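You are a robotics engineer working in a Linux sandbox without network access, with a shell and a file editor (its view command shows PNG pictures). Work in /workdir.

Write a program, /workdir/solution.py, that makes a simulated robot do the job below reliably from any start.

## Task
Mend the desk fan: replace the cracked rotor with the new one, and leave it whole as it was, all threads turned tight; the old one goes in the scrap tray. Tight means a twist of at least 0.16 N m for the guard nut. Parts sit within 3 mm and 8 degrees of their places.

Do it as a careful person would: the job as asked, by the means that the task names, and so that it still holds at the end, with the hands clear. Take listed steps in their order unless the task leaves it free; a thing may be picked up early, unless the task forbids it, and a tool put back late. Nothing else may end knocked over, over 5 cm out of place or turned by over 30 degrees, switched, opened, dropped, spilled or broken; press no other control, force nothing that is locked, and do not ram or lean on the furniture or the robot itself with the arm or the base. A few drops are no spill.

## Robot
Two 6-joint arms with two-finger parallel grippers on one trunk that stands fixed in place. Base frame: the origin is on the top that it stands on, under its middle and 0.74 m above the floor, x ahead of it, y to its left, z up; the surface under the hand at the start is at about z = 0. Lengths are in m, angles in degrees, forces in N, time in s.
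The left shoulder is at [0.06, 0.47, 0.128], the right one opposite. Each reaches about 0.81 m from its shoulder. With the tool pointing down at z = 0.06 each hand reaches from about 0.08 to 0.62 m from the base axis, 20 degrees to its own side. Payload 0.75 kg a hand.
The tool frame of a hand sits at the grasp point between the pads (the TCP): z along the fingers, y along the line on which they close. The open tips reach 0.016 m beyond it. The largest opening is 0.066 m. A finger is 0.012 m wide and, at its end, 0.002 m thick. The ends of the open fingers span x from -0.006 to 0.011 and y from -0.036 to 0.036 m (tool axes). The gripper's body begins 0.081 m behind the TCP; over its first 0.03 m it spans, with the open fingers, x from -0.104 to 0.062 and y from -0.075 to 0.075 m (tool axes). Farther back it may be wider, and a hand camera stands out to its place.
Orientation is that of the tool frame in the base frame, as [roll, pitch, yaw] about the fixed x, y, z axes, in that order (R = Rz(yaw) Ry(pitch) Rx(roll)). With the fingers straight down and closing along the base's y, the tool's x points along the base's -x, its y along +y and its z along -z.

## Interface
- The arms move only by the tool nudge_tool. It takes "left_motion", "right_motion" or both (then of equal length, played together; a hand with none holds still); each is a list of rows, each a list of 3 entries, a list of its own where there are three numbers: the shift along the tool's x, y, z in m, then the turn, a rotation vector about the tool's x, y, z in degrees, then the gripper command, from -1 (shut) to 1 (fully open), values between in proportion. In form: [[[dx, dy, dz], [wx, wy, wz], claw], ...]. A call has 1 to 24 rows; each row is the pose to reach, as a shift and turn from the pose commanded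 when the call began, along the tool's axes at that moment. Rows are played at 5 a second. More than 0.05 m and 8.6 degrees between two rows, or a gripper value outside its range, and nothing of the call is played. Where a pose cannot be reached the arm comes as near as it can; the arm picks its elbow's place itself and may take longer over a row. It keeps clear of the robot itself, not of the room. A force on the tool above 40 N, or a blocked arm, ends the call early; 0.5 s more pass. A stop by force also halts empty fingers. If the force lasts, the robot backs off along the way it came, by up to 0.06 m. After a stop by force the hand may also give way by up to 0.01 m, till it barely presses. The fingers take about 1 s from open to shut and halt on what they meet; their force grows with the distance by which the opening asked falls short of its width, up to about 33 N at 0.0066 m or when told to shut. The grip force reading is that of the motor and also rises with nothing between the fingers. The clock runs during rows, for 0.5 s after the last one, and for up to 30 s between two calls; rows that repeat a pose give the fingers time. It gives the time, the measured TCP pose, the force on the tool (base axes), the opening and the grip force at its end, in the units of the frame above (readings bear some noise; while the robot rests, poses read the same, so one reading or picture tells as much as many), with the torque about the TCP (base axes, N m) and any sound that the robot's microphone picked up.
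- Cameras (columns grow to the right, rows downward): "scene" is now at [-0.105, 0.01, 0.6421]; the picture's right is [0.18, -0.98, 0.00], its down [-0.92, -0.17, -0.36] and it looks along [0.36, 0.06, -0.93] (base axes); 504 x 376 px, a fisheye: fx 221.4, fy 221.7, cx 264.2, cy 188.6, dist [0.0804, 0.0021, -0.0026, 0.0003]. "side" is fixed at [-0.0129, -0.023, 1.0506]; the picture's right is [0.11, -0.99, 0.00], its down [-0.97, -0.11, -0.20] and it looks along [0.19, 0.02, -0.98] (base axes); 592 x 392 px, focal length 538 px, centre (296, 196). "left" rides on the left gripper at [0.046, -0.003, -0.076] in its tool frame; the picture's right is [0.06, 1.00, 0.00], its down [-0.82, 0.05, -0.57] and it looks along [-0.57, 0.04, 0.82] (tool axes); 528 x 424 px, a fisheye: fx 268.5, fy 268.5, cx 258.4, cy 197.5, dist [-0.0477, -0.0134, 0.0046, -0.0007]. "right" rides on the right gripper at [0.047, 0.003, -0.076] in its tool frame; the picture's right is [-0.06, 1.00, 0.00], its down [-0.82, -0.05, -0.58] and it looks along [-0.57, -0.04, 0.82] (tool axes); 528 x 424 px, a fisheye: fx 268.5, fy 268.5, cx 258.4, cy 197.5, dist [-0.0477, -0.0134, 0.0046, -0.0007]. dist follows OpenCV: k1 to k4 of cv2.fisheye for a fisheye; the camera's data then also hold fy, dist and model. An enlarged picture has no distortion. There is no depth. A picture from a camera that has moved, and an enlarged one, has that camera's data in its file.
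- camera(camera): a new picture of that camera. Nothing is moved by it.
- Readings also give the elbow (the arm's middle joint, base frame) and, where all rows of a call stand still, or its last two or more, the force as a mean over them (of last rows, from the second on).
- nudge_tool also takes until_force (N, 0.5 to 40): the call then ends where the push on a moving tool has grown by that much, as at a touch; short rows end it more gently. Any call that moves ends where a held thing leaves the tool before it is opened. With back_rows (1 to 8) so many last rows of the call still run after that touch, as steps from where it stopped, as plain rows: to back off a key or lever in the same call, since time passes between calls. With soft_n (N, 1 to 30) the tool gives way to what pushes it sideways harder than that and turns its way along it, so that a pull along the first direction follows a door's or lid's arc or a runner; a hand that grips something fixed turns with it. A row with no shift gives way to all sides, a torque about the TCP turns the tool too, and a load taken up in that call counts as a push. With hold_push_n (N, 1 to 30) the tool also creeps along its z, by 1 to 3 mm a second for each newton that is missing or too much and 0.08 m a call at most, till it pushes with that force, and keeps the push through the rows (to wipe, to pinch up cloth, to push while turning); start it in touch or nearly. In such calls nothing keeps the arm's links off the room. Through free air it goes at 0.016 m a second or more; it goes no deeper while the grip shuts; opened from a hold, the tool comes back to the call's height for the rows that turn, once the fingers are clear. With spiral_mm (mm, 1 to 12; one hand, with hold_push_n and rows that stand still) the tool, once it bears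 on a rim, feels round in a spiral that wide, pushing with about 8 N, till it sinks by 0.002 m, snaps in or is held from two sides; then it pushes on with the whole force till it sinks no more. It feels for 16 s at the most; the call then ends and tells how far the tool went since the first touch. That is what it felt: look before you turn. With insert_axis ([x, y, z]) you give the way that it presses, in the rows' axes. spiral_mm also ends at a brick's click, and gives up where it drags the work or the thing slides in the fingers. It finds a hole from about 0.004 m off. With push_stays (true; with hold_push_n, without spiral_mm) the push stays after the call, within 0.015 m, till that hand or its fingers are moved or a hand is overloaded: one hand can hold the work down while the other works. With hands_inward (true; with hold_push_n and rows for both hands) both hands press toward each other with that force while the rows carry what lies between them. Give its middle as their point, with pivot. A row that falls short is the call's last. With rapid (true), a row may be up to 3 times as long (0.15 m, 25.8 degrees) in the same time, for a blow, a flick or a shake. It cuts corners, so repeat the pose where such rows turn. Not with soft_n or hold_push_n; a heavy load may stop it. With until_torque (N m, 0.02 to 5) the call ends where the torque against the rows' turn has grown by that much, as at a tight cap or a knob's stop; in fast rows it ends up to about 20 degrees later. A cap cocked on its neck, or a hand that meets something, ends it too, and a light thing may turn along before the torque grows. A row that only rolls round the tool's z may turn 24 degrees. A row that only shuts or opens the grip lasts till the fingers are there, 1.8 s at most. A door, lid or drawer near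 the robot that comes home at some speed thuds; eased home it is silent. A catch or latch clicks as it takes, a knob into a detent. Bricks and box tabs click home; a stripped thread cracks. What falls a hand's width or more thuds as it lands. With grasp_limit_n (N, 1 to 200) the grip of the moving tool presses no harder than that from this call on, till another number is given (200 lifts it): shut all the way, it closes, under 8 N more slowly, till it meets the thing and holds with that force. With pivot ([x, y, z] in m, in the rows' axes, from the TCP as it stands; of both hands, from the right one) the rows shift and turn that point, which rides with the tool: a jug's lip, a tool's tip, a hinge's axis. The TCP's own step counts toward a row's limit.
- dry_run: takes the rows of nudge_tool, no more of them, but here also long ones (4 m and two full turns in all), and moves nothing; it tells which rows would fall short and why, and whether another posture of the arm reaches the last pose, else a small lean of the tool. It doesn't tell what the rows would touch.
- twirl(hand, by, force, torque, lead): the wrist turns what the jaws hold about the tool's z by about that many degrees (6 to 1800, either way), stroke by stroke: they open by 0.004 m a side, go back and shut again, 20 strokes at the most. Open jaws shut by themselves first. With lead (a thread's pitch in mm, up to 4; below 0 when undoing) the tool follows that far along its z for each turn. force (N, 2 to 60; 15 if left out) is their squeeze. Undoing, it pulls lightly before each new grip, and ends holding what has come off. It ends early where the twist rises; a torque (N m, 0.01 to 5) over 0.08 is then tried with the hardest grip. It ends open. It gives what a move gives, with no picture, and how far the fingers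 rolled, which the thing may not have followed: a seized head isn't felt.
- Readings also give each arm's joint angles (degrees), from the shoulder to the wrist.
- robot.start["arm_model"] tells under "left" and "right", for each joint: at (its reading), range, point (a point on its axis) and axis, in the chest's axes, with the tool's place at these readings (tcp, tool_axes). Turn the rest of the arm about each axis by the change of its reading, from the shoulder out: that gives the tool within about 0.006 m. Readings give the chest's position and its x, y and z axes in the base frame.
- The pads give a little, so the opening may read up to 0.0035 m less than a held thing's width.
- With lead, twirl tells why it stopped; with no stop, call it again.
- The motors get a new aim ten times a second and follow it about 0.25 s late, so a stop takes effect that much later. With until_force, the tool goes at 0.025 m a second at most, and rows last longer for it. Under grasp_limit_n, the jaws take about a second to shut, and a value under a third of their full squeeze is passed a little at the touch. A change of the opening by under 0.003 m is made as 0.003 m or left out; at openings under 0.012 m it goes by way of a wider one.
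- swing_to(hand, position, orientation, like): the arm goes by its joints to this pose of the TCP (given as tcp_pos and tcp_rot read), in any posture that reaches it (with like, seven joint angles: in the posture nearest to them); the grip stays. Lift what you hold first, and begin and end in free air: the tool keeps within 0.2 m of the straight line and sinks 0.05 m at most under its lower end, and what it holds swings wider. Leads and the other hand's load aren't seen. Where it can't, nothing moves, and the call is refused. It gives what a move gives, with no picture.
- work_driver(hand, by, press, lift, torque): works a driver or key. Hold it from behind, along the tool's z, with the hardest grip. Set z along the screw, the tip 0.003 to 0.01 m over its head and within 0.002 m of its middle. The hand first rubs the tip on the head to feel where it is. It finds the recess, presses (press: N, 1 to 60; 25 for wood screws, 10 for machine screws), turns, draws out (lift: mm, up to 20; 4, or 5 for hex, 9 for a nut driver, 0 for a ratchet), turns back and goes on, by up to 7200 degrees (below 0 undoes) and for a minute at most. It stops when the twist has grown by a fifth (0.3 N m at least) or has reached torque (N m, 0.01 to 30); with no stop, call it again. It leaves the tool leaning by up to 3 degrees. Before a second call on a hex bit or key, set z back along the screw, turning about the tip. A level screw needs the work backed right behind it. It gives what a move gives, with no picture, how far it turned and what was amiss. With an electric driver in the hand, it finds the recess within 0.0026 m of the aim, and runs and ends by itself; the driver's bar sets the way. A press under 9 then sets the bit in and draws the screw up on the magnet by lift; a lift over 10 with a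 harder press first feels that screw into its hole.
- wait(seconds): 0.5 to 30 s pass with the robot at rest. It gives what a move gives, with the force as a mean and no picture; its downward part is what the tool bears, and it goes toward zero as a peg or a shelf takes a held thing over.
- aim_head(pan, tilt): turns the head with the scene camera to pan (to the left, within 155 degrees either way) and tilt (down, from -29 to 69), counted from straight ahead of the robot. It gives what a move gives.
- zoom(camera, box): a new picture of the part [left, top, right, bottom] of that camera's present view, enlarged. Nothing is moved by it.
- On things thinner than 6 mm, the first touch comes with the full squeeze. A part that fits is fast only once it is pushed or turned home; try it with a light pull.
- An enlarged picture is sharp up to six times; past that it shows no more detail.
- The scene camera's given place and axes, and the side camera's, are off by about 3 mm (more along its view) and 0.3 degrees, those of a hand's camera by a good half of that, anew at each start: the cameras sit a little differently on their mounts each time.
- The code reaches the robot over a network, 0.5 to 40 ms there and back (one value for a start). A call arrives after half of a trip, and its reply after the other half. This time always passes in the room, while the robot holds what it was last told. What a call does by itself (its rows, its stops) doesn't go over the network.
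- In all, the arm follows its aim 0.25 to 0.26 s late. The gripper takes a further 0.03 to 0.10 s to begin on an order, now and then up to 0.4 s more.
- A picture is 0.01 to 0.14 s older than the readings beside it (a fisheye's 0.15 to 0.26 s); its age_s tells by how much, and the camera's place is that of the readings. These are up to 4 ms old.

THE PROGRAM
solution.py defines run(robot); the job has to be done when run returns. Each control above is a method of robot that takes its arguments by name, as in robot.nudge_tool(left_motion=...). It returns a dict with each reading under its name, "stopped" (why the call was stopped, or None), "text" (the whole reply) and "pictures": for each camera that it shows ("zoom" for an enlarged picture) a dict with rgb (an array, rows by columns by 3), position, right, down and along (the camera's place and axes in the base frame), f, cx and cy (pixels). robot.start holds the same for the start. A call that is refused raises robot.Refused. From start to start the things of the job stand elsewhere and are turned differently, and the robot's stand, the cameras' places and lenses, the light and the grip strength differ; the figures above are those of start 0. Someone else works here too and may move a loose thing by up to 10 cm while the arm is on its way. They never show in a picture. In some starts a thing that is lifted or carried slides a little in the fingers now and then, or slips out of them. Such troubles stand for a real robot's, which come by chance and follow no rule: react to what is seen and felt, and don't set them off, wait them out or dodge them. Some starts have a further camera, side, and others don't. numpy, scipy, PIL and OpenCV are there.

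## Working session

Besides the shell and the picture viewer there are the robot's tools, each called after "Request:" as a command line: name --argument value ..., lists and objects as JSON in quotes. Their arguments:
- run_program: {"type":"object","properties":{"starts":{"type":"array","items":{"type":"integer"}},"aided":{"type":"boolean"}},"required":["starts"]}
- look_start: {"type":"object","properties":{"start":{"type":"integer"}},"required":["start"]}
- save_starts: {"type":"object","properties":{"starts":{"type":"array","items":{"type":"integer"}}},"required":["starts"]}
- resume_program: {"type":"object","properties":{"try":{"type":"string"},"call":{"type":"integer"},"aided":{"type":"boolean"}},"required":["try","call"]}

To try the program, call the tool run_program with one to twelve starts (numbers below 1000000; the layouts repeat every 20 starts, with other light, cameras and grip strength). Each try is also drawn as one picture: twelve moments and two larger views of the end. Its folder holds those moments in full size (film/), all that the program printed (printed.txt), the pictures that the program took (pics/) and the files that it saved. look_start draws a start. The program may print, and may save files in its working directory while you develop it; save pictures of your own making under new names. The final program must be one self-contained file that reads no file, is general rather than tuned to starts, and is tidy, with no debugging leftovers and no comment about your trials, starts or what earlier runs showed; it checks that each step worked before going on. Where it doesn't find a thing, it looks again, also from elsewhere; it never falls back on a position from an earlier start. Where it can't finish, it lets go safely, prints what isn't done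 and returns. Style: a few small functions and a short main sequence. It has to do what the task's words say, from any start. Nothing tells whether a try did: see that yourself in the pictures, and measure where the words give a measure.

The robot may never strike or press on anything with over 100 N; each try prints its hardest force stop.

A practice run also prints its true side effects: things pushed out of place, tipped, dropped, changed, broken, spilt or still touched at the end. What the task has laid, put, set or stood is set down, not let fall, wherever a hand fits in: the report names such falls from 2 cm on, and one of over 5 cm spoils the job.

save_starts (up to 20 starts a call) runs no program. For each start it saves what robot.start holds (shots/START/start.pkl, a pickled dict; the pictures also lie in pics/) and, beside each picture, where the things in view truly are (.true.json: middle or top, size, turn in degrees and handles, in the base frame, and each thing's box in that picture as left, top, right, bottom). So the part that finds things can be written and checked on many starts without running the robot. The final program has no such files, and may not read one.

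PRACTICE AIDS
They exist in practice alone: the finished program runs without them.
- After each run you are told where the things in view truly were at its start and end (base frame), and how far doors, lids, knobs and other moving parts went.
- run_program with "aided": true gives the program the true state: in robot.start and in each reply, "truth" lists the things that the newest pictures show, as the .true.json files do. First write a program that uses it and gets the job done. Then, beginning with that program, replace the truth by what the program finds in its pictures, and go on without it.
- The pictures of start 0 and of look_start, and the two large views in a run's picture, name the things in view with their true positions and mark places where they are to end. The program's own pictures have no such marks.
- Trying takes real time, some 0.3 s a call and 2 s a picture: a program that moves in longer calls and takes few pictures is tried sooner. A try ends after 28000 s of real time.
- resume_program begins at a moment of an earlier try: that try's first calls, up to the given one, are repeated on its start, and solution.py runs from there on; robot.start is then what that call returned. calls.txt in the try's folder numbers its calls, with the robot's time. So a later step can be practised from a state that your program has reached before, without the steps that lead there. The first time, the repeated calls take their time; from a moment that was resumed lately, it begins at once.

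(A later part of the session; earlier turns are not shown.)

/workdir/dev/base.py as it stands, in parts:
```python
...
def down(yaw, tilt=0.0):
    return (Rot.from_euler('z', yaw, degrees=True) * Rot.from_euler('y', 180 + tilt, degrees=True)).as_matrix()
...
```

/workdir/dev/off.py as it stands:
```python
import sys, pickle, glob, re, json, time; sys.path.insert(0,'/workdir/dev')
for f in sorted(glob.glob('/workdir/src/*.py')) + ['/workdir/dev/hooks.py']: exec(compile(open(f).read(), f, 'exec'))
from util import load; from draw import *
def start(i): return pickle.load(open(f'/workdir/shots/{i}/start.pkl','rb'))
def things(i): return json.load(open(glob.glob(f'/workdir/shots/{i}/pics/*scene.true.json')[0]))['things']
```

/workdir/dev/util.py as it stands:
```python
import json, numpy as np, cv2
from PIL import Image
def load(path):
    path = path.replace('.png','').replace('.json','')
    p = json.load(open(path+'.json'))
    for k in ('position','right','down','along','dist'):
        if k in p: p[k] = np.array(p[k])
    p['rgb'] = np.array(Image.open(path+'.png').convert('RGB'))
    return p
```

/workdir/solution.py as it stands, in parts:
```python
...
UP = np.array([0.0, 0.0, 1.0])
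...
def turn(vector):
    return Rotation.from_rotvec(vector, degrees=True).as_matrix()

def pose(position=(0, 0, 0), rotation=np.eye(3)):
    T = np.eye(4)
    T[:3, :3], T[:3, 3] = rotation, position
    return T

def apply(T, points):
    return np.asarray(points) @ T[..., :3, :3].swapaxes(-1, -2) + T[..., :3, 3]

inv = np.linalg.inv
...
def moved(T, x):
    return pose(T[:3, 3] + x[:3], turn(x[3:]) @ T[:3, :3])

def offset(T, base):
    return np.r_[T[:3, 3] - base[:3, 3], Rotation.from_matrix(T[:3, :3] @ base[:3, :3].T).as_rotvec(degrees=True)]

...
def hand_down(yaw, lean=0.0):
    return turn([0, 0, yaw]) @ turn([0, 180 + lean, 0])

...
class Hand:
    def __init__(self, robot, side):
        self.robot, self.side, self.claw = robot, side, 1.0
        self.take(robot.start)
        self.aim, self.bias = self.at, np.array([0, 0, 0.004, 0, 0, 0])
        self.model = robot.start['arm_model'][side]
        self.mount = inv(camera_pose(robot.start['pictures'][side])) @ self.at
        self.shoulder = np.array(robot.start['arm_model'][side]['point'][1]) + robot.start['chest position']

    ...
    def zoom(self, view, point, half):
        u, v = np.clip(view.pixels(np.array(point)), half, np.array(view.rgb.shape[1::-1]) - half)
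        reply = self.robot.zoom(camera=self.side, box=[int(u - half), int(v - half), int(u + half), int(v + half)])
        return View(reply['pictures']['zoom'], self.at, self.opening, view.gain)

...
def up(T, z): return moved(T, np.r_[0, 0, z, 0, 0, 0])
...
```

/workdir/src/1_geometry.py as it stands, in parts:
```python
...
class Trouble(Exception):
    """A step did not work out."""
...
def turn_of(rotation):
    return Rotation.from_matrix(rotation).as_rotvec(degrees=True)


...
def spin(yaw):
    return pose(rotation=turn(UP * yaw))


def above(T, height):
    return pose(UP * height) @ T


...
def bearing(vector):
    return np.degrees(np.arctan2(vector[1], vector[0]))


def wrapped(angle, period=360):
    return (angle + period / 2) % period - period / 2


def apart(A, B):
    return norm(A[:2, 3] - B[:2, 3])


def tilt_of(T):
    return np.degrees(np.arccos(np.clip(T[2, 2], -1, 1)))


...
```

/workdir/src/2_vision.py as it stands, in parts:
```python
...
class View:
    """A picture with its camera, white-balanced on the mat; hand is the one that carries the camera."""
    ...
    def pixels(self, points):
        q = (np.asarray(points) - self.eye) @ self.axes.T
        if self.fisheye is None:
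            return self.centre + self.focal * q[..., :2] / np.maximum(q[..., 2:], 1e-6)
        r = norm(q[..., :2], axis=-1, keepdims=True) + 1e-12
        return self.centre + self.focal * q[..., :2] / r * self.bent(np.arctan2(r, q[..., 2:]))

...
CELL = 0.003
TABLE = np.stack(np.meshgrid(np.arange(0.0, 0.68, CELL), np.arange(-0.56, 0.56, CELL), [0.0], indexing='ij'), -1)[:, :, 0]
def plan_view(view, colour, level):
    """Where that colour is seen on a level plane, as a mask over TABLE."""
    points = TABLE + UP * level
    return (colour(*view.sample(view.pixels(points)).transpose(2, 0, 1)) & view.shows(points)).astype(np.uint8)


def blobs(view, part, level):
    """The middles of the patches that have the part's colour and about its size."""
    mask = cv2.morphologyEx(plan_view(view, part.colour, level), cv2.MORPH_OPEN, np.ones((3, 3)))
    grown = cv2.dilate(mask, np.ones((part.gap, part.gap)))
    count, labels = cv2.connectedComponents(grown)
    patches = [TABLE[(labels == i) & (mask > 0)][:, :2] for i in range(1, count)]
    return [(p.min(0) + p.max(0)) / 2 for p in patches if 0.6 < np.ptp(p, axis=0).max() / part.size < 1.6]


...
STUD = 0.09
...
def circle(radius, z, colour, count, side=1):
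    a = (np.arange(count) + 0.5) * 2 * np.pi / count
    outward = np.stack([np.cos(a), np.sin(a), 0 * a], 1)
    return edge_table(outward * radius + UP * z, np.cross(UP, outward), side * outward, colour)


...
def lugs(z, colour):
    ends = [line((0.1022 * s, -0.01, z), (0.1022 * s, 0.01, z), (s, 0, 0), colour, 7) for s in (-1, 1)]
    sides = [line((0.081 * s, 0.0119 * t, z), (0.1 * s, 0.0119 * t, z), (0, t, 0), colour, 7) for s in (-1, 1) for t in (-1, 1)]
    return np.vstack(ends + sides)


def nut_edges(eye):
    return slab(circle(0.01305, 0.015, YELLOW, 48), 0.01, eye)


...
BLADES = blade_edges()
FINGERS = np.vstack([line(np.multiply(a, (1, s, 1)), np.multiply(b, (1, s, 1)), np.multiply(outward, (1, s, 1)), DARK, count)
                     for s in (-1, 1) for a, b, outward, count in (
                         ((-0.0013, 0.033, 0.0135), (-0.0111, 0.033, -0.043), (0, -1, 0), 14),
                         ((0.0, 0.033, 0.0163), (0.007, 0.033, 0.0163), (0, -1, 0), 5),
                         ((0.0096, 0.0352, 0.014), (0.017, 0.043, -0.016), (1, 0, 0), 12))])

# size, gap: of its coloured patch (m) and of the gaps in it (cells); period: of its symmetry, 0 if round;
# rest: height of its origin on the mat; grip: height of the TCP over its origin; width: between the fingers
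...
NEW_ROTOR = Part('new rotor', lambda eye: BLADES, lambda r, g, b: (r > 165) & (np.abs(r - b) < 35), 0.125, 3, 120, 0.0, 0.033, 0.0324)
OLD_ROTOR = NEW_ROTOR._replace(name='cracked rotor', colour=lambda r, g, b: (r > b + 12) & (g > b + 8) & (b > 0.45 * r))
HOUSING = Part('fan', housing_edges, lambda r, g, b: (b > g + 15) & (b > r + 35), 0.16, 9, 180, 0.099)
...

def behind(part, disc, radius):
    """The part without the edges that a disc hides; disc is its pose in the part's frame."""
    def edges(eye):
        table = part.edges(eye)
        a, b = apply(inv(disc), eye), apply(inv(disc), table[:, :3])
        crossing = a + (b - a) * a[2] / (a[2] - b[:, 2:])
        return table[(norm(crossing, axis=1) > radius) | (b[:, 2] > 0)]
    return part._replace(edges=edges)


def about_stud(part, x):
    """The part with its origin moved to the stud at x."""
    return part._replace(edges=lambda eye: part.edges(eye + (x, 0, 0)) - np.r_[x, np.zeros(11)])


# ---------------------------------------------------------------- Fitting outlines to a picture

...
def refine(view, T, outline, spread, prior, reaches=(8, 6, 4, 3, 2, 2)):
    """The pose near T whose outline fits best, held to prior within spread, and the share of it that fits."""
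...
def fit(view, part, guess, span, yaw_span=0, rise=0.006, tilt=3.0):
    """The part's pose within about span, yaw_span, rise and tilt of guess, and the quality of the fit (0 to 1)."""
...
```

```bash
cd /workdir && cat > src/3_hand.py <<'E'
# ---------------------------------------------------------------- Arms

STIFFNESS = np.array([150, 150, 250, 50, 80, 13])  # of the joints, in N m a radian
OPEN, ALOFT, WRIST, STRETCH = 0.066, 0.19, 0.2, 0.585


def camera_pose(picture):
    axes = np.array([picture['right'], picture['down'], picture['along']]).T
    return pose(picture['position'], Rotation.from_matrix(axes).as_matrix())


def between(A, B, step=0.035):
    x = offset(B, A)
    count = int(max(1, np.ceil(norm(x[:3]) / step), np.ceil(norm(x[3:]) / 8)))
    return [moved(A, x * i / count) for i in range(1, count + 1)]


def play(paths, **options):
    """Moves the hands along their paths, in step; False where the torque that was asked for stopped them."""
    hand = next(iter(paths))
    for i in range(0, len(paths[hand]), 24):
        rows = {h.side + '_motion': [h.row(T) for T in path[i:i + 24]] for h, path in paths.items()}
        reply = hand.robot.nudge_tool(**rows, **options)
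        stopped = reply['stopped'] or ''
        for h in (hand, hand.other):
            h.read(reply)
            if 'force' in stopped or stopped and h in paths:
                h.aim = h.at
            elif h in paths:
                h.aim = paths[h][i:i + 24][-1]
        if 'torque' in stopped:
            return False
        if stopped:
            raise Trouble(stopped)
    return True


class Hand:
    """An arm with its gripper and camera. at is the tool's pose as read, aim as commanded; load is the part that it
    holds, and held that part's pose in the tool frame."""

    def __init__(self, robot, side):
        self.robot, self.side, self.other = robot, side, None
        self.model = robot.start['arm_model'][side]
        self.shoulder = np.add(self.model['point'][1], robot.start['chest position'])
        self.read(robot.start)
        self.aim, self.claw, self.bias = self.at, 1.0, np.array([0, 0, 0.004, 0, 0, 0])
        self.load, self.held, self.tilt = None, np.eye(4), np.zeros(3)
        picture = robot.start['pictures'][side]
        self.mount = inv(camera_pose(picture)) @ self.at
        fingers, quality = refine(View(picture), self.at, lambda eye: FINGERS, [0.003] * 3 + [0.05] * 3, self.at, (14, 10, 6, 4, 3, 2))
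        self.camera_error = -(inv(self.at) @ fingers)[:3, 3] * (quality > 0.6)
        log(side, 'camera error', f1(self.camera_error * 1000), 'q %.2f' % quality)  #DEV

    def read(self, reply):
        position, angles, torque, self.joints, self.opening = (
            reply[f'{self.side}_{key}'] for key in ('tcp_pos', 'tcp_rot', 'wrist_torque', 'joint angles', 'opening'))
        self.at = pose(position, Rotation.from_euler('xyz', angles, degrees=True).as_matrix())
        self.twist, self.heard = -self.at[:3, 2] @ torque, reply['text']
        self.force = np.array(reply[self.side + '_force'])  #DEV

    def row(self, T):
        step = inv(self.aim) @ T
        return [step[:3, 3].tolist(), turn_of(step[:3, :3]).tolist(), self.claw]

    # Poses

    def heading(self, T):
        return bearing(T[:3, 3] - self.shoulder)

    def reach(self, T):
        return norm(T[:2, 3] - self.shoulder[:2])

    def upright(self, T):
        """A level pose as this arm reads it."""
        return moved(T, np.r_[0, 0, 0, turn(UP * self.heading(T)) @ self.tilt])

    def facing(self, T, roll=0):
        """The pose T of the load, turned about the vertical so that the wrist comes to stand at roll."""
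        yaw = self.heading(T) - roll - bearing(-(T @ inv(self.held))[:, 0])
        return T @ spin(yaw * np.sign(T[2, 2]))

    def raised(self, T, degrees):
        """T swung up about the shoulder."""
        axis = np.cross(T[:3, 3] - self.shoulder, UP)
        return pose(self.shoulder, turn(axis * degrees / norm(axis))) @ pose(-self.shoulder) @ T

    def within_reach(self, T):
        """T, leaning toward the shoulder as far as the arm's length asks."""
        axis = np.cross(T[:3, 3] - self.shoulder, UP)
        leans = (moved(T, np.r_[0, 0, 0, axis * lean / norm(axis)]) for lean in range(60))
        return next((P for P in leans if norm(apply(P, -WRIST * UP) - self.shoulder) < STRETCH), T)

    def pushing(self, T, force):
        """The command beyond T at which the soft joints push down with that force."""
        F, axes, points = np.eye(4), [], []
        for i in (0, 1, 3, 4, 5, 6):
            axes.append(F[:3, :3] @ self.model['axis'][i])
            points.append(apply(F, self.model['point'][i]))
            F = pose(points[-1], turn(axes[-1] * (self.joints[i] - self.model['at'][i]))) @ pose(-points[-1]) @ F
        levers = np.cross(axes, apply(F, self.model['tcp']) - np.array(points))
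        give = -force * levers[:, 2] / STIFFNESS
        return moved(T, np.r_[give @ levers, np.degrees(give @ axes)])

    # Moves

    def follow(self, poses, step=0.035):
        """Goes straight from pose to pose, and comes to rest."""
        play({self: [T for A, B in zip([self.aim] + poses, poses) for T in between(A, B, step)] + poses[-1:]})

    def travel(self, T):
        """Takes the load, or the empty tool, to T: up, round the shoulder and down."""
        T = self.within_reach(T @ inv(self.held))
        a, b = (np.r_[self.heading(P), max(self.reach(P), 0.26), max(P[2, 3], ALOFT),
                      turn_of(hand_down(self.heading(P))[:3, :3].T @ P[:3, :3])] for P in (self.aim, T))
        count = int(np.ceil(max(abs(b[0] - a[0]) / 3.5 + norm(b[3:] - a[3:]) / 8, abs(b[1] - a[1]) / 0.03, 1)))
        self.follow([self.within_reach(pose((*self.shoulder[:2], z)) @ spin(heading) @ pose((reach, 0, 0)) @ hand_down(0)
                                       @ pose(rotation=turn(twist)))
                     for heading, reach, z, *twist in np.linspace(a, b, count + 1)] + [T])

    def lookout(self, heading, reach=0.26, lean=0):
        """Goes to a pose aloft; heading counts toward the other arm."""
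        heading *= -np.sign(self.shoulder[1])
        self.travel(pose((*self.shoulder[:2], ALOFT)) @ spin(heading) @ pose((reach, 0, 0)) @ hand_down(0, lean) @ self.held)

    def park(self):
        self.lookout(15)

    def settle(self, T, within=0.001):
        """Brings the load, or the empty tool, to T. It comes from above, so that the shoulder's play is always
        taken up the same way, and learns how far off the arm comes to rest."""
        T = self.within_reach(T @ inv(self.held))
        for _ in range(6):
            miss = offset(T, self.at)
            if norm(miss[:2]) < within and abs(miss[2]) < max(within, 0.002) and norm(miss[3:]) < 1.5:
                break
            arc = [self.raised(moved(T, self.bias), a) for a in (3.5, 2, 1, 0.5, 0.2, 0, 0)]
            play({self: between(self.aim, arc[0]) + arc})
            self.bias = np.clip(self.bias + 0.7 * offset(T, self.at), -MOST_BIAS, MOST_BIAS)
        log('  settle', _, f1(offset(T, self.at) * K6), 'bias', f1(self.bias * K6))  #DEV

    def sink(self, depth):
        self.follow([above(self.aim, -depth)], 0.003)

    def lift(self, height):
        """Swings up from the shoulder until the tool has risen that far."""
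        goal = self.at[2, 3] + height
        for _ in range(12):
            missing = goal - self.at[2, 3]
            if missing > 0:
                self.follow([self.raised(self.aim, np.degrees((missing + 0.003) / self.reach(self.at)))], 0.008)

    def relax(self):
        """Takes back whatever the tool presses with."""
        self.follow([moved(self.at, self.bias)], 0.01)

    def roll(self, degrees, rate=22, pitch=0.0, **options):
        count = int(np.ceil(abs(degrees) / rate)) or 1
        return play({self: [self.aim @ pose(UP * pitch * a / 360, turn(UP * a)) for a in np.linspace(0, degrees, count + 1)[1:]]}, **options)

    def spread(self, opening):
        self.claw = float(np.clip(2 * opening / OPEN - 1, -1, 1))
        play({self: [self.aim] * 2})

    def shut(self, width):
        self.spread(0)
        if abs(self.opening - width) > 0.003:
            raise Trouble(f'the {self.side} fingers hold {self.opening:.4f} m, not {width} m')

    def release(self):
        self.load, self.held = None, np.eye(4)
        self.spread(self.opening + 0.014)
        self.lift(0.02)

    # Sight

    def look(self):
        picture = self.robot.camera(camera=self.side)['pictures'][self.side]
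        self.at = camera_pose(picture) @ self.mount
        return View(picture, self)

    def check_load(self):
        """Measures anew how the load sits in the fingers; gives the picture."""
        view = self.look()
        if self.load:
            T, quality = fit(view, self.load, self.at @ self.held, 0.008, 6, 0.005, 6)
            if quality < 0.55:
                raise Trouble(f'the {self.load.name} has slipped')
            self.held = inv(self.at) @ T
        return view

    def measure(self, part, guess, span=0.006, yaw_span=0, rise=0.004, tilt=1.0):
        """The pose of a part that lies near guess, as this arm reads it."""
        view = self.check_load()
        if self.load:
            part = behind(part, inv(guess) @ self.at @ self.held @ pose(UP * 0.009), self.load.size / 2 + 0.004)
        T, quality = fit(view, part, guess, span, yaw_span, rise, tilt)
        if quality < 0.55:
            raise Trouble(f'the {part.name} is not where it was')
        return T
E
sed -i 's/^OPEN, ALOFT, WRIST, STRETCH = 0.066, 0.19, 0.2, 0.585/&\nMOST_BIAS = np.array([0.012, 0.012, 0.016, 3, 3, 3])/' src/3_hand.py
cat > src/4_bench.py <<'E'
# ---------------------------------------------------------------- The bench as a whole

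class Bench:
    """The two hands, where the things were last seen, and how far the work has got."""

    def __init__(self, robot):
        self.robot = robot
        self.hands = self.left, self.right = Hand(robot, 'left'), Hand(robot, 'right')
        self.left.other, self.right.other = self.right, self.left
        self.fan, self.seen = None, {}
        self.on_fan = {'guard', 'cracked rotor', -STUD, STUD}
        self.undone = {-STUD: 0, STUD: 0}

    def outline(self):
        """The fan as it looks now."""
        part = COVERED_FAN if 'guard' in self.on_fan else HOUSING
        for x in self.on_fan & {-STUD, STUD}:
            part = with_nut(part, x)
        return part

    def nearer_hand(self, T):
        return min(self.hands, key=lambda hand: hand.reach(T))

    def scene(self, pan=0, tilt=62):
        self.robot.aim_head(pan=pan, tilt=tilt)
        return View(self.robot.camera(camera='scene')['pictures']['scene'])

    def views(self):
        """Ever more pictures of the bench: from the head, then from the free hands."""
        for pan in (0, -35, 35):
            yield self.scene(pan)
        for hand in self.hands:
            if not hand.load:
                for heading, reach in ((30, 0.26), (60, 0.3), (55, 0.42), (85, 0.34)):
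                    hand.lookout(heading, reach, 10)
                    yield hand.look()
                hand.park()

    def enlarged(self, view, T, radius):
        half = int(np.clip(view.focal[0] * radius / norm(T[:3, 3] - view.eye), 44, 150))
        u, v = np.clip(view.pixels(T[:3, 3]), half, view.size - half).astype(int).tolist()
        reply = self.robot.zoom(camera=view.hand.side if view.hand else 'scene', box=[u - half, v - half, u + half, v + half])
        return View(reply['pictures']['zoom'], view.hand, view.gain)

    def find(self, part, near=None):
        """The pose of a part on the bench; of several, the one nearest to near."""
        for view in self.views():
            guesses = [pose((*xy, part.rest)) @ spin(-90) for xy in blobs(view, part)]
            for guess in sorted(guesses, key=lambda T: apart(T, np.eye(4) if near is None else near)):
                span = part.slack
                T, quality = fit(self.enlarged(view, guess, 0.11 + span), part, guess, span, part.period // 2, 0.004, 1)
                if quality > 0.5:
                    if view.hand:
                        view.hand.park()
                    return pose((*T[:2, 3], part.rest)) @ spin(bearing(T[:, 0]))
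        raise Trouble(f'the {part.name} is not to be seen')

    def find_fan(self):
        fan = self.find(self.outline(), self.fan)
        self.fan = fan if fan[1, 0] < 0 else fan @ spin(180)

    def free_spot(self, hand, radius):
        """A pose on the mat with that much room round it, handy for the hand and clear of the robot's pole."""
        mat = cv2.morphologyEx(plan_view(self.scene(), is_mat, 0), cv2.MORPH_CLOSE, np.ones((3, 3)))
        to_fan, reach, to_pole = (norm(TABLE[..., :2] - p[:2], axis=-1) for p in (self.fan[:, 3], hand.shoulder, np.zeros(2)))
        margin = np.min([cv2.distanceTransform(mat, cv2.DIST_L2, 5) * CELL - radius, to_fan - radius - 0.11, to_pole - 0.17,
                         reach - 0.27, 0.5 - reach, self.fan[0, 3] + 0.07 - TABLE[..., 0]], 0)
        best = np.unravel_index(np.argmax(np.minimum(margin, 0.01) - 0.03 * to_pole), margin.shape)
        log('  spot', f1(TABLE[best] * 1000), 'margin %.3f' % margin[best])  #DEV
        if margin[best] < -0.015:
            raise Trouble('there is no room on the mat')
        return pose(TABLE[best])
E
cat > src/5_steps.py <<'E'
# ---------------------------------------------------------------- Handling

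def close_in(hand, part, T, goal, heights):
    """Brings the load, or the empty tool, down by these heights over goal, which is given in the part's frame.
    Gives the part's pose as measured on the way."""
    hand.travel(above(T @ goal, heights[0]))
    T = hand.measure(part, T, 0.022, 12, 0.01, 3)
    for height in heights[1:]:
        hand.settle(above(T @ goal, height), 0.0007 + height / 20)
        T = hand.measure(part, T)
    return T


def visit(bench, hand, goal, heights):
    """close_in on the fan, which also shows how the arm's readings lean."""
    fan = close_in(hand, bench.outline(), hand.upright(bench.fan), goal, heights)
    hand.tilt = turn(-UP * hand.heading(fan @ goal)) @ np.degrees(np.cross(UP, fan[:3, 2]))
    log('  tilt', hand.side, f1(hand.tilt), 'fan read - scene', f1(offset(fan, bench.fan) * K6))  #DEV
    return fan


def grasp_of(part, yaw, lean=0):
    """The tool's pose on a part, in that part's frame."""
    return pose(UP * (part.grip - 0.016)) @ hand_down(yaw, lean) @ pose((-0.002, 0, -0.016))


def take(hand, part, T, grasp):
    hand.settle(T @ grasp)
    hand.shut(part.width)
    hand.load, hand.held = part, inv(hand.at) @ T


def pick_up(hand, part, T, lean=0):
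    """Picks a part off the mat; the guard is taken across its lugs."""
    yaw = hand.heading(T) - bearing(T[:, 0])
    grasp = grasp_of(part, yaw + wrapped(90 - yaw, 180) if part is GUARD else yaw, lean)
    hand.spread(part.width + 0.022)
    hand.refuge = T
    take(hand, part, close_in(hand, part, hand.upright(T), grasp, (0.06, 0.02)), grasp)
    hand.lift(0.02)
    hand.check_load()


def set_down(hand, spot):
    """Stands the load at spot and sees that it rests there."""
    part, T = hand.load, hand.facing(hand.upright(spot))
    hand.travel(above(T, 0.05))
    hand.check_load()
    hand.settle(above(T, 0.008), 0.004)
    hand.sink(0.018)
    log('  down', f1(offset(hand.at @ hand.held, T) * K6), hand.force)  #DEV
    T = hand.at @ hand.held
    hand.relax()
    hand.release()
    return hand.measure(part, T, 0.01, 6)


def comes_off(hand, part, fan):
    """Pulls lightly on the nut in the hand; whether the fan stays behind."""
    fan, start = hand.measure(part, fan), hand.at
    hand.lift(0.006)
    before, after = (apply(inv(T), P @ hand.held[:, 3][:, None])[2] if 0 else (inv(T) @ P @ hand.held)[2, 3]
                     for T, P in ((fan, start), (hand.measure(part, fan, tilt=3), hand.at)))
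    log('  gap', f1([before * 1000, after * 1000]), 'rise', f1([1000 * (hand.at[2, 3] - start[2, 3])]))  #DEV
    return after - before > 0.003


def stroke(hand, degrees, rate=22, **options):
    """Takes the nut anew, with the wrist wound back, and turns it; above 0 does it up."""
    if hand.claw < -0.9:
        hand.spread(NUT.width + 0.013)
    hand.roll(-degrees / 2 - hand.joints[6])
    hand.shut(NUT.width)
    done = hand.roll(degrees, rate, PITCH, **options)
    log('  stroke', degrees, 'j7', hand.joints[6], 'twist %.2f' % hand.twist, f1(hand.at[:3, 3] * 1000), hand.opening, hand.force)  #DEV
    return done


# ---------------------------------------------------------------- The steps

PITCH, THREAD = 0.001, 2180  # of the studs: m a turn, and degrees from free to tight
SEAT = -0.034  # the rotor's height in the fan's frame


def remove_nut(bench, x):
    hand = bench.right if x > 0 else bench.left
    if x in bench.on_fan:
        hand.refuge = bench.seen[x] = bench.free_spot(hand, 0.06)
        grasp = pose((x, 0, NUT.grip)) @ hand_down(90)
        hand.spread(NUT.width + 0.02)
        fan = visit(bench, hand, grasp, (0.06, 0.025, 0.0))
        hand.settle(fan @ grasp)
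        while bench.undone[x] + 285 < THREAD - 100:
            stroke(hand, -285)
            bench.undone[x] += 285
        bench.on_fan.remove(x)
        stroke(hand, -336)
        hand.load, hand.held = NUT, inv(hand.at) @ fan @ pose((x, 0, 0.006))
        if not comes_off(hand, bench.outline(), fan):
            hand.load = None
            bench.on_fan.add(x)
            raise Trouble('the nut is still on its thread')
        hand.lift(0.02)
        set_down(hand, hand.refuge)


def remove_guard(bench):
    hand = bench.nearer_hand(bench.fan)
    if 'guard' in bench.on_fan:
        hand.refuge = bench.seen['guard'] = above(bench.free_spot(hand, 0.11), GUARD.rest)
        grasp = grasp_of(GUARD, 90)
        hand.spread(GUARD.width + 0.022)
        take(hand, GUARD, visit(bench, hand, grasp, (0.06, 0.02)), grasp)
        bench.on_fan.remove('guard')
        hand.lift(0.03)
        set_down(hand, hand.refuge)


def pull_rotor(bench):
    """The right hand pinches the housing's wall and bears down while the left draws the rotor off its shaft."""
    holder, puller = bench.right, bench.left
    wall = spin(-74) @ pose((0.0735, 0, -0.02)) @ hand_down(-90, 40) @ pose((0, 0, -0.016))
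    holder.spread(0.045)
    fan = close_in(holder, HOUSING, holder.upright(bench.fan), wall, (0.06, 0.03))
    holder.spread(0.016)
    holder.settle(fan @ wall, 0.0015)
    holder.shut(0.004)
    hub = pose(UP * SEAT) @ spin(-74) @ grasp_of(OLD_ROTOR._replace(grip=0.03), 90, 20)
    puller.spread(OLD_ROTOR.width + 0.02)
    fan = visit(bench, puller, hub, (0.07, 0.03))
    rotor, quality = fit(puller.look(), OLD_ROTOR, fan @ pose(UP * SEAT), 0.002, 60, 0.001, 0.5)
    puller.settle(fan @ hub)
    puller.shut(OLD_ROTOR.width)
    start, held, hold, pull = puller.at, inv(puller.at) @ rotor, holder.aim, puller.aim
    for force in range(8, 60, 3):
        play({holder: [holder.pushing(hold, min(force + 4, 22))] * 2, puller: [puller.pushing(pull, -force)] * 2})
        log('  pull', force, f1(offset(puller.at, start) * K6), puller.force, '|', f1(offset(holder.at, hold) * K6), holder.force)  #DEV
        if puller.at[2, 3] > start[2, 3] + 0.02:
            break
    else:
        raise Trouble('the rotor does not come off')
    puller.load, puller.held = OLD_ROTOR, held
    bench.on_fan.remove('cracked rotor')
    puller.lift(0.02)
    holder.relax()


def scrap_rotor(bench):
    hand = bench.left
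    tray = bench.find(TRAY)
    hand.refuge = above(tray, 0.004)
    if 'cracked rotor' in bench.on_fan:
        pull_rotor(bench)
    hand.travel(hand.facing(above(tray, 0.15)))
    bench.right.release()
    bench.right.park()
    set_down(hand, above(bench.find(TRAY), 0.004))


def fit_rotor(bench):
    hand = bench.right
    pick_up(hand, NEW_ROTOR, bench.find(NEW_ROTOR), np.clip(150 * (hand.reach(bench.fan) - 0.5), 0, 20))
    seat = inv(bench.fan) @ hand.facing(bench.fan @ pose(UP * SEAT))
    fan = visit(bench, hand, seat, (0.065, 0.036, 0.024))
    hand.settle(above(fan @ seat, 0.022), 0.0006)
    hand.sink(0.021)
    start = hand.aim
    for force in range(4, 30, 3):
        hand.follow([hand.pushing(start, force)], 0.004)
        log('  press', force, f1(offset(hand.at @ hand.held, fan @ seat) * K6), hand.force)  #DEV
        if 'snap' in hand.heard:
            break
    fan = hand.measure(HOUSING, fan)
    log('  rel', f1(offset(inv(fan) @ hand.at @ hand.held, seat) * K6))  #DEV
    hand.relax()
    hand.release()


def fit_guard(bench):
    hand = bench.nearer_hand(bench.fan)
    hand.spread(OPEN)
    fan = visit(bench, hand, grasp_of(GUARD, 90), (0.06, 0.02))
    hand.park()
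    pick_up(hand, GUARD, bench.find(GUARD, bench.seen['guard']))
    fan = fan @ spin(180 * (hand.held[0, 1] < 0))
    hand.travel(above(fan, 0.05))
    for height in (0.03, 0.015, 0.015):
        view = hand.check_load()
        hand.settle(above(fan, height), 0.0005 + height / 100)
    fit(hand.check_load(), HOUSING, fan, 0.006, 0, 0.002, 1)  #DEV
    hand.sink(0.022)
    hand.check_load()
    log('  rel', f1(offset(hand.at @ hand.held, fan) * K6), hand.force)  #DEV
    hand.relax()
    hand.release()
    bench.on_fan.add('guard')
    log('  rel', f1(offset(hand.measure(GUARD, fan), fan) * K6))  #DEV


def fit_nut(bench, x):
    hand = bench.right if x > 0 else bench.left
    pick_up(hand, NUT, bench.find(NUT, bench.seen[x]))
    stud = pose((x, 0, 0.006))
    across = hand.heading(bench.fan @ stud) - bearing(bench.fan[:, 1])
    fan = visit(bench, hand, inv(bench.fan) @ hand.facing(bench.fan @ stud, across), (0.06, 0.03, 0.015))
    stud = inv(fan) @ hand.facing(fan @ stud, -166)
    hand.roll(-166 - hand.joints[6])
    for height in (0.015, 0.007):
        hand.settle(above(fan @ stud, height), 0.0006)
        fan = hand.measure(bench.outline(), fan, rise=0.0005, tilt=0.3)
    hand.settle(above(fan @ stud, 0.006), 0.0005)
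    hand.sink(hand.at[2, 3] - (fan @ stud @ inv(hand.held))[2, 3])
    hand.follow([hand.pushing(hand.aim, 4)], 0.003)
    fan = hand.measure(bench.outline(), fan, rise=0.0005, tilt=0.3)
    log('  rel', f1(offset(hand.at @ hand.held, fan @ stud) * K6), hand.force)  #DEV
    hand.roll(166 - hand.joints[6], 10, PITCH)
    log('  rel', f1(offset(hand.at @ hand.held, fan @ stud) * K6), hand.force, hand.twist)  #DEV
    hand.relax()
    hand.load, hand.held = None, np.eye(4)
    bench.on_fan.add(x)
    for _ in range(9):
        if not stroke(hand, 280, 12, until_torque=0.14):
            break
    for _ in range(20):
        hand.roll(2)
        log('  tighten', hand.joints[6], 'twist %.2f' % hand.twist)  #DEV
        if hand.twist > 0.27:
            break
    hand.release()
    hand.measure(bench.outline(), fan)


STEPS = (('taking the right nut off', remove_nut, STUD), ('taking the left nut off', remove_nut, -STUD),
         ('taking the guard off', remove_guard), ('scrapping the cracked rotor', scrap_rotor),
         ('fitting the new rotor', fit_rotor), ('fitting the guard', fit_guard),
         ('doing up the right nut', fit_nut, STUD), ('doing up the left nut', fit_nut, -STUD))


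def run(robot):
    bench = Bench(robot)
    first = restore(bench)  #DEV
    for done, (name, step, *details) in enumerate(STEPS):
        if done < first: continue  #DEV
        snapshot(bench, done, name)  #DEV
        for hand in bench.hands:
            hand.park()
        bench.find_fan()
        step(bench, *details)
    for hand in bench.hands:
        hand.park()
E
python3 - <<'E'
import re
p='/workdir/src/2_vision.py'; s=open(p).read()
s=s.replace('''def blobs(view, part, level):
    """The middles of the patches that have the part's colour and about its size."""
    mask = cv2.morphologyEx(plan_view(view, part.colour, level), cv2.MORPH_OPEN, np.ones((3, 3)))''','''def blobs(view, part):
    """The middles of the patches that have the part's colour and about its size."""
    mask = cv2.morphologyEx(plan_view(view, part.colour, part.level), cv2.MORPH_OPEN, np.ones((3, 3)))''')
a=s.index('# size, gap:'); b=s.index('def behind(')
s=s[:a]+'''# A part's patch in a plan view has a colour, a level, a size, gaps of so many cells, and its middle within slack of
# the part's. period is that of its symmetry (0 if round), rest the height of its origin when it stands on the mat,
# grip the height of the TCP over that origin, and width what the fingers read on it.
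Part = namedtuple('Part', 'name edges colour level size gap slack period rest grip width', defaults=(0.0, 0.0, 0.0))
NUT = Part('nut', nut_edges, lambda r, g, b: (r > b + 55) & (g > b + 40) & (b < 0.6 * r),
           0.012, 0.026, 1, 0.012, 0, 0.0, 0.0215, 0.0246)
GUARD = Part('guard', guard_edges, lambda r, g, b: (g < 125) & (np.abs(b - r) < 22),
             0.012, 0.036, 1, 0.015, 180, 0.004, 0.020, 0.0344)
NEW_ROTOR = Part('new rotor', lambda eye: BLADES, lambda r, g, b: (r > 165) & (np.abs(r - b) < 35),
                 0.01, 0.125, 3, 0.02, 120, 0.0, 0.033, 0.0324)
OLD_ROTOR = NEW_ROTOR._replace(name='cracked rotor', colour=lambda r, g, b: (r > b + 12) & (g > b + 8) & (b > 0.45 * r))
HOUSING = Part('fan', housing_edges, lambda r, g, b: (b > g + 15) & (b > r + 35), 0.04, 0.16, 9, 0.05, 180, 0.099)
COVERED_FAN = HOUSING._replace(edges=guard_edges)
TRAY = Part('scrap tray', tray_edges, lambda r, g, b: r > g + 50, 0.02, 0.19, 3, 0.025, 90)


'''+s[b:]
a=s.index('def about_stud'); b=s.index('# ---------------------------------------------------------------- Fitting')
s=s[:a]+'''def with_nut(part, x):
    """The part with a nut on the stud at x."""
    rest, stud = behind(part, pose((x, 0, 0.01)), 0.017), np.r_[x, np.zeros(11)]
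    return part._replace(edges=lambda eye: np.vstack([rest.edges(eye), nut_edges(eye - stud[:3]) + stud]))


'''+s[b:]
open(p,'w').write(s)
E
cat > dev/hooks.py <<'E'
DEBUG = {}
K6 = np.array([1000, 1000, 1000, 1, 1, 1])
np.set_printoptions(precision=4, suppress=True, linewidth=200)
FITS = []
QUIET = False
TAPE = None
RESUME = None
STOP_AT = 99
def f1(x): return '[' + ' '.join('%.1f' % v for v in x) + ']'
def log(*a):
    if not QUIET: print('%4d %4.0f' % (TAPE.n, TAPE.time) if TAPE else '', *a)
def overlay(view, dbg, text):
    im = np.clip(view.rgb, 0, 255).astype(np.uint8)
    im = cv2.resize(im, None, fx=2, fy=2, interpolation=cv2.INTER_CUBIC)
    if 'uv' in dbg:
        for uv, n, s, m, st in zip(dbg['uv'], dbg['n'], dbg['shift'], dbg['miss'], dbg['strength']):
            q = (uv + n * (s - m) + .5) * 2 - .5
            cv2.circle(im, (int(round(q[0])), int(round(q[1]))), 2, (0, 255, 0) if abs(m) < 1 and st > .25 else (255, 0, 0), -1)
    cv2.putText(im, text, (5, 30), 0, 1, (255, 0, 255), 2)
    return im
def log_fit(view, part, guess, fits, spread):
    import os
    T, q = max(fits, key=lambda f: f[1]); DEBUG.clear()
    refine(view, T, part.edges, spread, T, (2,))
    n = TAPE.n if TAPE else 0
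    if TAPE and TAPE.live:
        os.makedirs('fits', exist_ok=True)
        cv2.imwrite('fits/%04d_%s.jpg' % (n, part.name.replace(' ', '')), overlay(view, DEBUG, '%d %s %.2f' % (n, part.name, q))[..., ::-1])
    else:
        FITS.append((n, part, view, dict(DEBUG), guess, T, q))
    true = ''
    names = {'fan': 'desk fan', 'guard': 'fan guard', 'nut': 'guard nut'}
    c = [t for t in (TAPE.truth if TAPE else []) if t['name'] == names.get(part.name, part.name) and 'centre' in t]
    if c:
        t = min(c, key=lambda t: norm(np.array(t['centre']) - T[:3, 3]))
        true = 'TRUE %s y%s t%s' % (f1(np.array(t['centre']) * 1000), t.get('yaw'), t.get('tilt'))
    log('  fit', part.name, view.hand.side[0] if view.hand else 'S', 'q %.2f' % q, 'n', len(DEBUG.get('uv', [])), 'd', f1(offset(T, guess) * K6), 'sd', f1(DEBUG.get('sd', np.zeros(6)) * K6), 'at', f1(T[:3, 3] * 1000), 'y%.0f t%.1f' % (bearing(T[:, 0]), tilt_of(T)), true)
PLAIN = ('left_', 'right_', 'chest', 'head', 'time_s', 'left joints', 'right joints', 'stops so far')
def packed(reply):
    r = dict(reply)
    r['pictures'] = {k: dict(p, rgb=cv2.imencode('.png', np.ascontiguousarray(p['rgb']))[1]) for k, p in (reply.get('pictures') or {}).items()}
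    return r
def unpacked(r):
    return dict(r, pictures={k: dict(p, rgb=cv2.imdecode(p['rgb'], 1)) for k, p in r['pictures'].items()})
class Tape:
    live = True
    def __init__(self, robot):
        import pickle
        self.robot, self.Refused, self.n, self.time, self.truth = robot, robot.Refused, 0, 0, []
        self.file = open('tape.pkl', 'wb')
        self.start = robot.start
        if RESUME:
            self.start = unpacked(pickle.load(open(f'/workdir/runs/{RESUME[0]}/tape.pkl', 'rb')))
        pickle.dump(packed(self.start), self.file)
    def __getattr__(self, name):
        import pickle
        def call(**kw):
            reply = getattr(self.robot, name)(**kw)
            self.n += 1; self.time = reply.get('time_s') or self.time
            if reply.get('pictures'): self.truth = reply.get('truth') or []
            pickle.dump((self.n, name, kw, packed(reply)), self.file); self.file.flush()
            extra = [l for l in reply['text'].split('\n') if l and not l.startswith(PLAIN)]
            if extra and name not in ('camera', 'zoom'): log('  !!', name, extra)
            return reply
        return call
KEEP = ('robot', 'other', 'hands', 'left', 'right', 'load')
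def snapshot(bench, done, name):
    import pickle
    if done >= STOP_AT: raise SystemExit
    log('==== step', done, name)
    if TAPE.live: pickle.dump((TAPE.n, [{k: v for k, v in vars(o).items() if k not in KEEP} for o in (bench, *bench.hands)]), open(f'state{done}.pkl', 'wb'))
def restore(bench):
    import pickle
    if not RESUME: return 0
    TAPE.n, states = pickle.load(open(f'/workdir/runs/{RESUME[0]}/state{RESUME[1]}.pkl', 'rb'))
    for o, s in zip((bench, *bench.hands), states): vars(o).update(s)
    return RESUME[1]
_run = run
def run(robot):
    global TAPE
    TAPE = Tape(robot)
    try:
        _run(TAPE)
    except SystemExit:
        pass
    except Exception:
        import traceback; print(traceback.format_exc()[-1500:])
        for c in ('scene', 'left', 'right'): TAPE.camera(camera=c)
E
cat > dev/mk.py <<'E'
"""mk.py [final | RUN STEP] [stop=N]: builds solution.py"""
import sys, glob, re, pickle
args = [a for a in sys.argv[1:] if '=' not in a]; opts = [a for a in sys.argv[1:] if '=' in a]
text = '\n\n'.join(open(f).read() for f in sorted(glob.glob('/workdir/src/*.py')))
if args == ['final']:
    text = ''.join(l for l in text.splitlines(True) if not l.rstrip().endswith('#DEV'))
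else:
    text += '\n\n' + open('/workdir/dev/hooks.py').read()
    if args:
        run = glob.glob(f'/workdir/runs/{args[0]}_*')[0].split('/')[-1]
        text += f'RESUME = {run!r}, {args[1]}\n'
        print('resume', run, 'call', pickle.load(open(f'/workdir/runs/{run}/state{args[1]}.pkl', 'rb'))[0])
    for o in opts: text += o + '\n'
compile(text, 'solution.py', 'exec')
open('/workdir/solution.py', 'w').write(text)
E
python3 - <<'E'
p='/workdir/src/5_steps.py'; s=open(p).read()
s=s.replace('''    before, after = (apply(inv(T), P @ hand.held[:, 3][:, None])[2] if 0 else (inv(T) @ P @ hand.held)[2, 3]
                     for T, P in ((fan, start), (hand.measure(part, fan, tilt=3), hand.at)))
''','''    before, after = (inv(fan) @ start)[2, 3], (inv(hand.measure(part, fan, tilt=3)) @ hand.at)[2, 3]
''')
open(p,'w').write(s)
E
cat > dev/t1.py <<'E'
exec(open('/workdir/dev/off.py').read())
for i in range(20):
    s=start(i); v=View(s['pictures']['scene']); th=things(i)
    out=[]
    for part,name in ((HOUSING,'desk fan'),(TRAY,'scrap tray'),(NEW_ROTOR,'new rotor')):
        c=[t for t in th if t['name']==name and 'centre' in t][0]['centre'][:2]
        out.append([f1((b-c)*1000) for b in blobs(v,part)])
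    print(i,out)
E
python3 dev/t1.py; python3 dev/mk.py
```

```text
0 [['[-42.5 8.5]', '[418.0 332.5]'], ['[3.5 6.5]'], ['[-1.5 4.0]', '[540.0 -176.0]', '[538.5 7.0]']]
1 [['[-43.0 7.5]'], ['[7.0 5.0]'], ['[4.5 -1.0]', '[283.5 117.5]']]
2 [['[-39.5 8.5]'], ['[3.0 7.5]'], ['[5.5 5.0]']]
3 [['[15.0 -2.0]'], ['[9.5 5.0]'], ['[10.5 2.5]']]
4 [['[-37.0 9.0]'], ['[2.5 7.0]'], ['[10.0 5.5]']]
5 [['[-32.0 1.0]'], ['[7.5 -2.0]'], ['[2.0 -4.0]']]
6 [['[-37.0 16.5]'], ['[9.0 8.5]'], ['[3.0 7.5]']]
7 [['[-38.5 2.5]'], ['[3.5 3.5]'], ['[3.0 -0.5]']]
8 [['[-41.0 4.0]'], ['[11.0 10.5]'], ['[6.0 7.5]']]
9 [['[-50.0 -1.0]'], ['[1.0 2.5]'], ['[-5.0 0.5]']]
10 [['[-43.5 4.0]'], ['[2.5 3.5]'], ['[-1.0 1.5]']]
11 [['[-45.5 -7.0]'], ['[5.0 1.5]'], ['[7.0 0.0]']]
12 [['[-34.5 4.5]'], ['[8.0 2.5]'], ['[9.0 -4.5]']]
13 [['[-37.5 5.5]'], ['[2.5 7.0]'], ['[2.5 0.0]']]
14 [['[-41.5 3.0]'], ['[5.5 1.5]'], ['[2.0 3.0]', '[240.5 519.0]']]
15 [['[-42.0 3.0]'], ['[3.5 1.5]'], ['[3.0 -2.0]']]
16 [['[-37.5 7.0]'], ['[10.0 13.0]'], ['[2.0 5.0]', '[225.5 482.0]']]
17 [['[-42.0 2.5]'], ['[0.0 -1.0]'], ['[-1.0 -4.5]']]
18 [['[-40.0 7.0]'], ['[5.0 9.0]'], ['[-0.5 3.0]']]
19 [['[-56.0 -6.0]'], ['[3.0 2.5]'], ['[-1.5 -0.5]']]
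```

```bash
cd /workdir && sed -i 's/(b > r + 35), 0.04, 0.16, 9, 0.05, 180, 0.099)/(b > r + 35), 0.0, 0.17, 9, 0.05, 180, 0.099)/' src/2_vision.py && python3 dev/t1.py | cut -c1-70 && python3 dev/mk.py
```

```text
0 [['[-26.0 7.0]', '[439.0 328.0]'], ['[3.5 6.5]'], ['[-1.5 4.0]', '[5
1 [['[-20.5 9.0]'], ['[7.0 5.0]'], ['[4.5 -1.0]', '[283.5 117.5]']]
2 [['[-15.5 5.5]'], ['[3.0 7.5]'], ['[5.5 5.0]']]
3 [['[37.5 -5.0]'], ['[9.5 5.0]'], ['[10.5 2.5]']]
4 [['[-10.0 7.5]'], ['[2.5 7.0]'], ['[10.0 5.5]']]
5 [['[-5.0 -2.0]'], ['[7.5 -2.0]'], ['[2.0 -4.0]']]
6 [['[-19.0 13.5]'], ['[9.0 8.5]'], ['[3.0 7.5]']]
7 [['[-14.5 1.0]'], ['[3.5 3.5]'], ['[3.0 -0.5]']]
8 [['[-23.0 5.5]'], ['[11.0 10.5]'], ['[6.0 7.5]']]
9 [['[-26.0 -1.0]'], ['[1.0 2.5]'], ['[-5.0 0.5]']]
10 [['[-19.5 8.5]'], ['[2.5 3.5]'], ['[-1.0 1.5]']]
11 [['[-24.5 -10.0]'], ['[5.0 1.5]'], ['[7.0 0.0]']]
12 [['[-13.5 3.0]'], ['[8.0 2.5]'], ['[9.0 -4.5]']]
13 [['[-13.5 2.5]'], ['[2.5 7.0]'], ['[2.5 0.0]']]
14 [['[-16.0 4.5]'], ['[5.5 1.5]'], ['[2.0 3.0]', '[240.5 519.0]']]
15 [['[-21.0 -1.5]'], ['[3.5 1.5]'], ['[3.0 -2.0]']]
16 [['[-10.5 11.5]'], ['[10.0 13.0]'], ['[2.0 5.0]', '[225.5 482.0]']]
17 [['[-18.0 1.0]'], ['[0.0 -1.0]'], ['[-1.0 -4.5]']]
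18 [['[-17.5 7.0]'], ['[5.0 9.0]'], ['[-0.5 3.0]']]
19 [['[-39.5 -9.0]'], ['[3.0 2.5]'], ['[-1.5 -0.5]']]
```

Request:
run_program --starts '[1]' --aided true

```text
start 1: the program ran to its end; ended at 218 s after 130 calls; force stops 1, the hardest at 49 N; side effects: df guard is still touched; df nut is still touched; picture: runs/031_start1/film.png
truly, at the start (base frame, m): desk fan middle [0.292, 0.001, 0.053], turned -127.0 degrees; fan guard middle [0.292, 0.001, 0.104], turned -127.0 degrees; new rotor middle [0.252, -0.238, 0.014], turned -105.0 degrees; guard nut middle [0.346, 0.073, 0.106], turned -127.0 degrees; guard nut middle [0.237, -0.07, 0.106], turned -127.0 degrees; cracked rotor middle [0.289, 0.001, 0.078], turned -127.0 degrees; scrap tray top [0.26, 0.326, 0.004], turned -105.0 degrees; scrap tray middle [0.26, 0.326, 0.015], turned -105.0 degrees; leaflet middle [0.596, 0.017, 0.133], turned -92.0 degrees
truly, at the end (base frame, m): desk fan middle [0.458, 0.275, 0.056], turned -143.0 degrees; fan guard middle [0.46, 0.275, 0.106], turned -143.0 degrees; new rotor middle [0.252, -0.238, 0.014], turned -105.0 degrees; guard nut middle [0.532, 0.33, 0.106], turned 161.0 degrees; guard nut middle [0.149, -0.104, 0.008], turned -122.0 degrees; cracked rotor middle [0.456, 0.276, 0.081], turned -143.0 degrees; scrap tray top [0.26, 0.326, 0.004], turned -105.0 degrees; scrap tray middle [0.26, 0.326, 0.015], turned -105.0 degrees; leaflet middle [0.603, 0.015, 0.133], turned -94.0 degrees
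); short by 0.001 m and 21.0 degrees)']
 121  209   stroke -336 j7 175.3 twist -0.04 [324.2 94.3 116.7] 0.0244 [-4.5  4.1  0. ]
 122  209   fit nut l q 1.00 n 26 d [9.9 2.4 -3.9 -0.0 0.0 0.0] sd [0.3 0.2 0.5 0.1 0.1 0.1] at [324.0 92.2 100.6] y-114 t2.9 TRUE [327.0 94.0 107.0] y136.0 t1
 122  209   fit fan l q 0.79 n 42 d [-1.3 7.9 4.5 -0.2 0.4 -3.1] sd [0.5 0.4 1.2 0.9 0.8 0.7] at [276.5 14.5 106.4] y-117 t3.2 TRUE [276.0 19.0 54.0] y-124.0 t1
 125  211   fit nut l q 1.00 n 26 d [0.3 -0.2 0.0 0.0 -0.0 -0.0] sd [0.3 0.2 0.5 0.1 0.1 0.1] at [324.8 97.5 110.4] y-114 t4.5 TRUE [328.0 100.0 116.0] y135.0 t4
 125  211   fit fan l q 0.69 n 50 d [3.2 3.8 2.3 3.1 0.9 -1.1] sd [0.7 0.4 2.0 0.8 1.4 0.6] at [279.7 18.2 108.7] y-118 t3.9 TRUE [279.0 28.0 57.0] y-122.0 t4
 125  211   gap [15.3 18.9] rise [9.8]
 127  218   !! nudge_tool ['stopped in row 24 (left hand): the force on the tool passed its limit at 49 N (the readings are from after the stop); the commanded pose is now the measured one']
Traceback (most recent call last):
  File "solution.py", line 957, in run
    _run(TAPE)
    ~~~~^^^^^^
  File "solution.py", line 870, in run
    step(bench, *details)
    ~~~~^^^^^^^^^^^^^^^^^
  File "solution.py", line 726, in remove_nut
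    set_down(hand, hand.refuge)
    ~~~~~~~~^^^^^^^^^^^^^^^^^^^
  File "solution.py", line 670, in set_down
    hand.travel(above(T, 0.05))
    ~~~~~~~~~~~^^^^^^^^^^^^^^^^
  File "solution.py", line 464, in travel
    self.follow([self.within_reach(pose((*self.shoulder[:2], z)) @ spin(heading) @ pose((reach, 0, 0)) @ hand_down(0)
    ~~~~~~~~~~~^^^^^^^^^^^^^^^^^^^^^^^^^^^^^^^^^^^^^^^^^^^^^^^^^^^^^^^^^^^^^^^^^^^^^^^^^^^^^^^^^^^^^^^^^^^^^^^^^^^^^^
  File "solution.py", line 456, in follow
    play({self: [T for A, B in zip([self.aim] + poses, poses) for T in between(A, B, step)] + poses[-1:]})
    ~~~~^^^^^^^^^^^^^^^^^^^^^^^^^^^^^^^^^^^^^^^^^^^^^^^^^^^^^^^^^^^^^^^^^^^^^^^^^^^^^^^^^^^^^^^^^^^^^^^^^^
  File "solution.py", line 381, in play
    raise Trouble(stopped)
<run_path>.Trouble: stopped in row 24 (left hand): the force on the tool passed its limit at 49 N (the readings are from after the stop); the commanded pose is now the measured one
```

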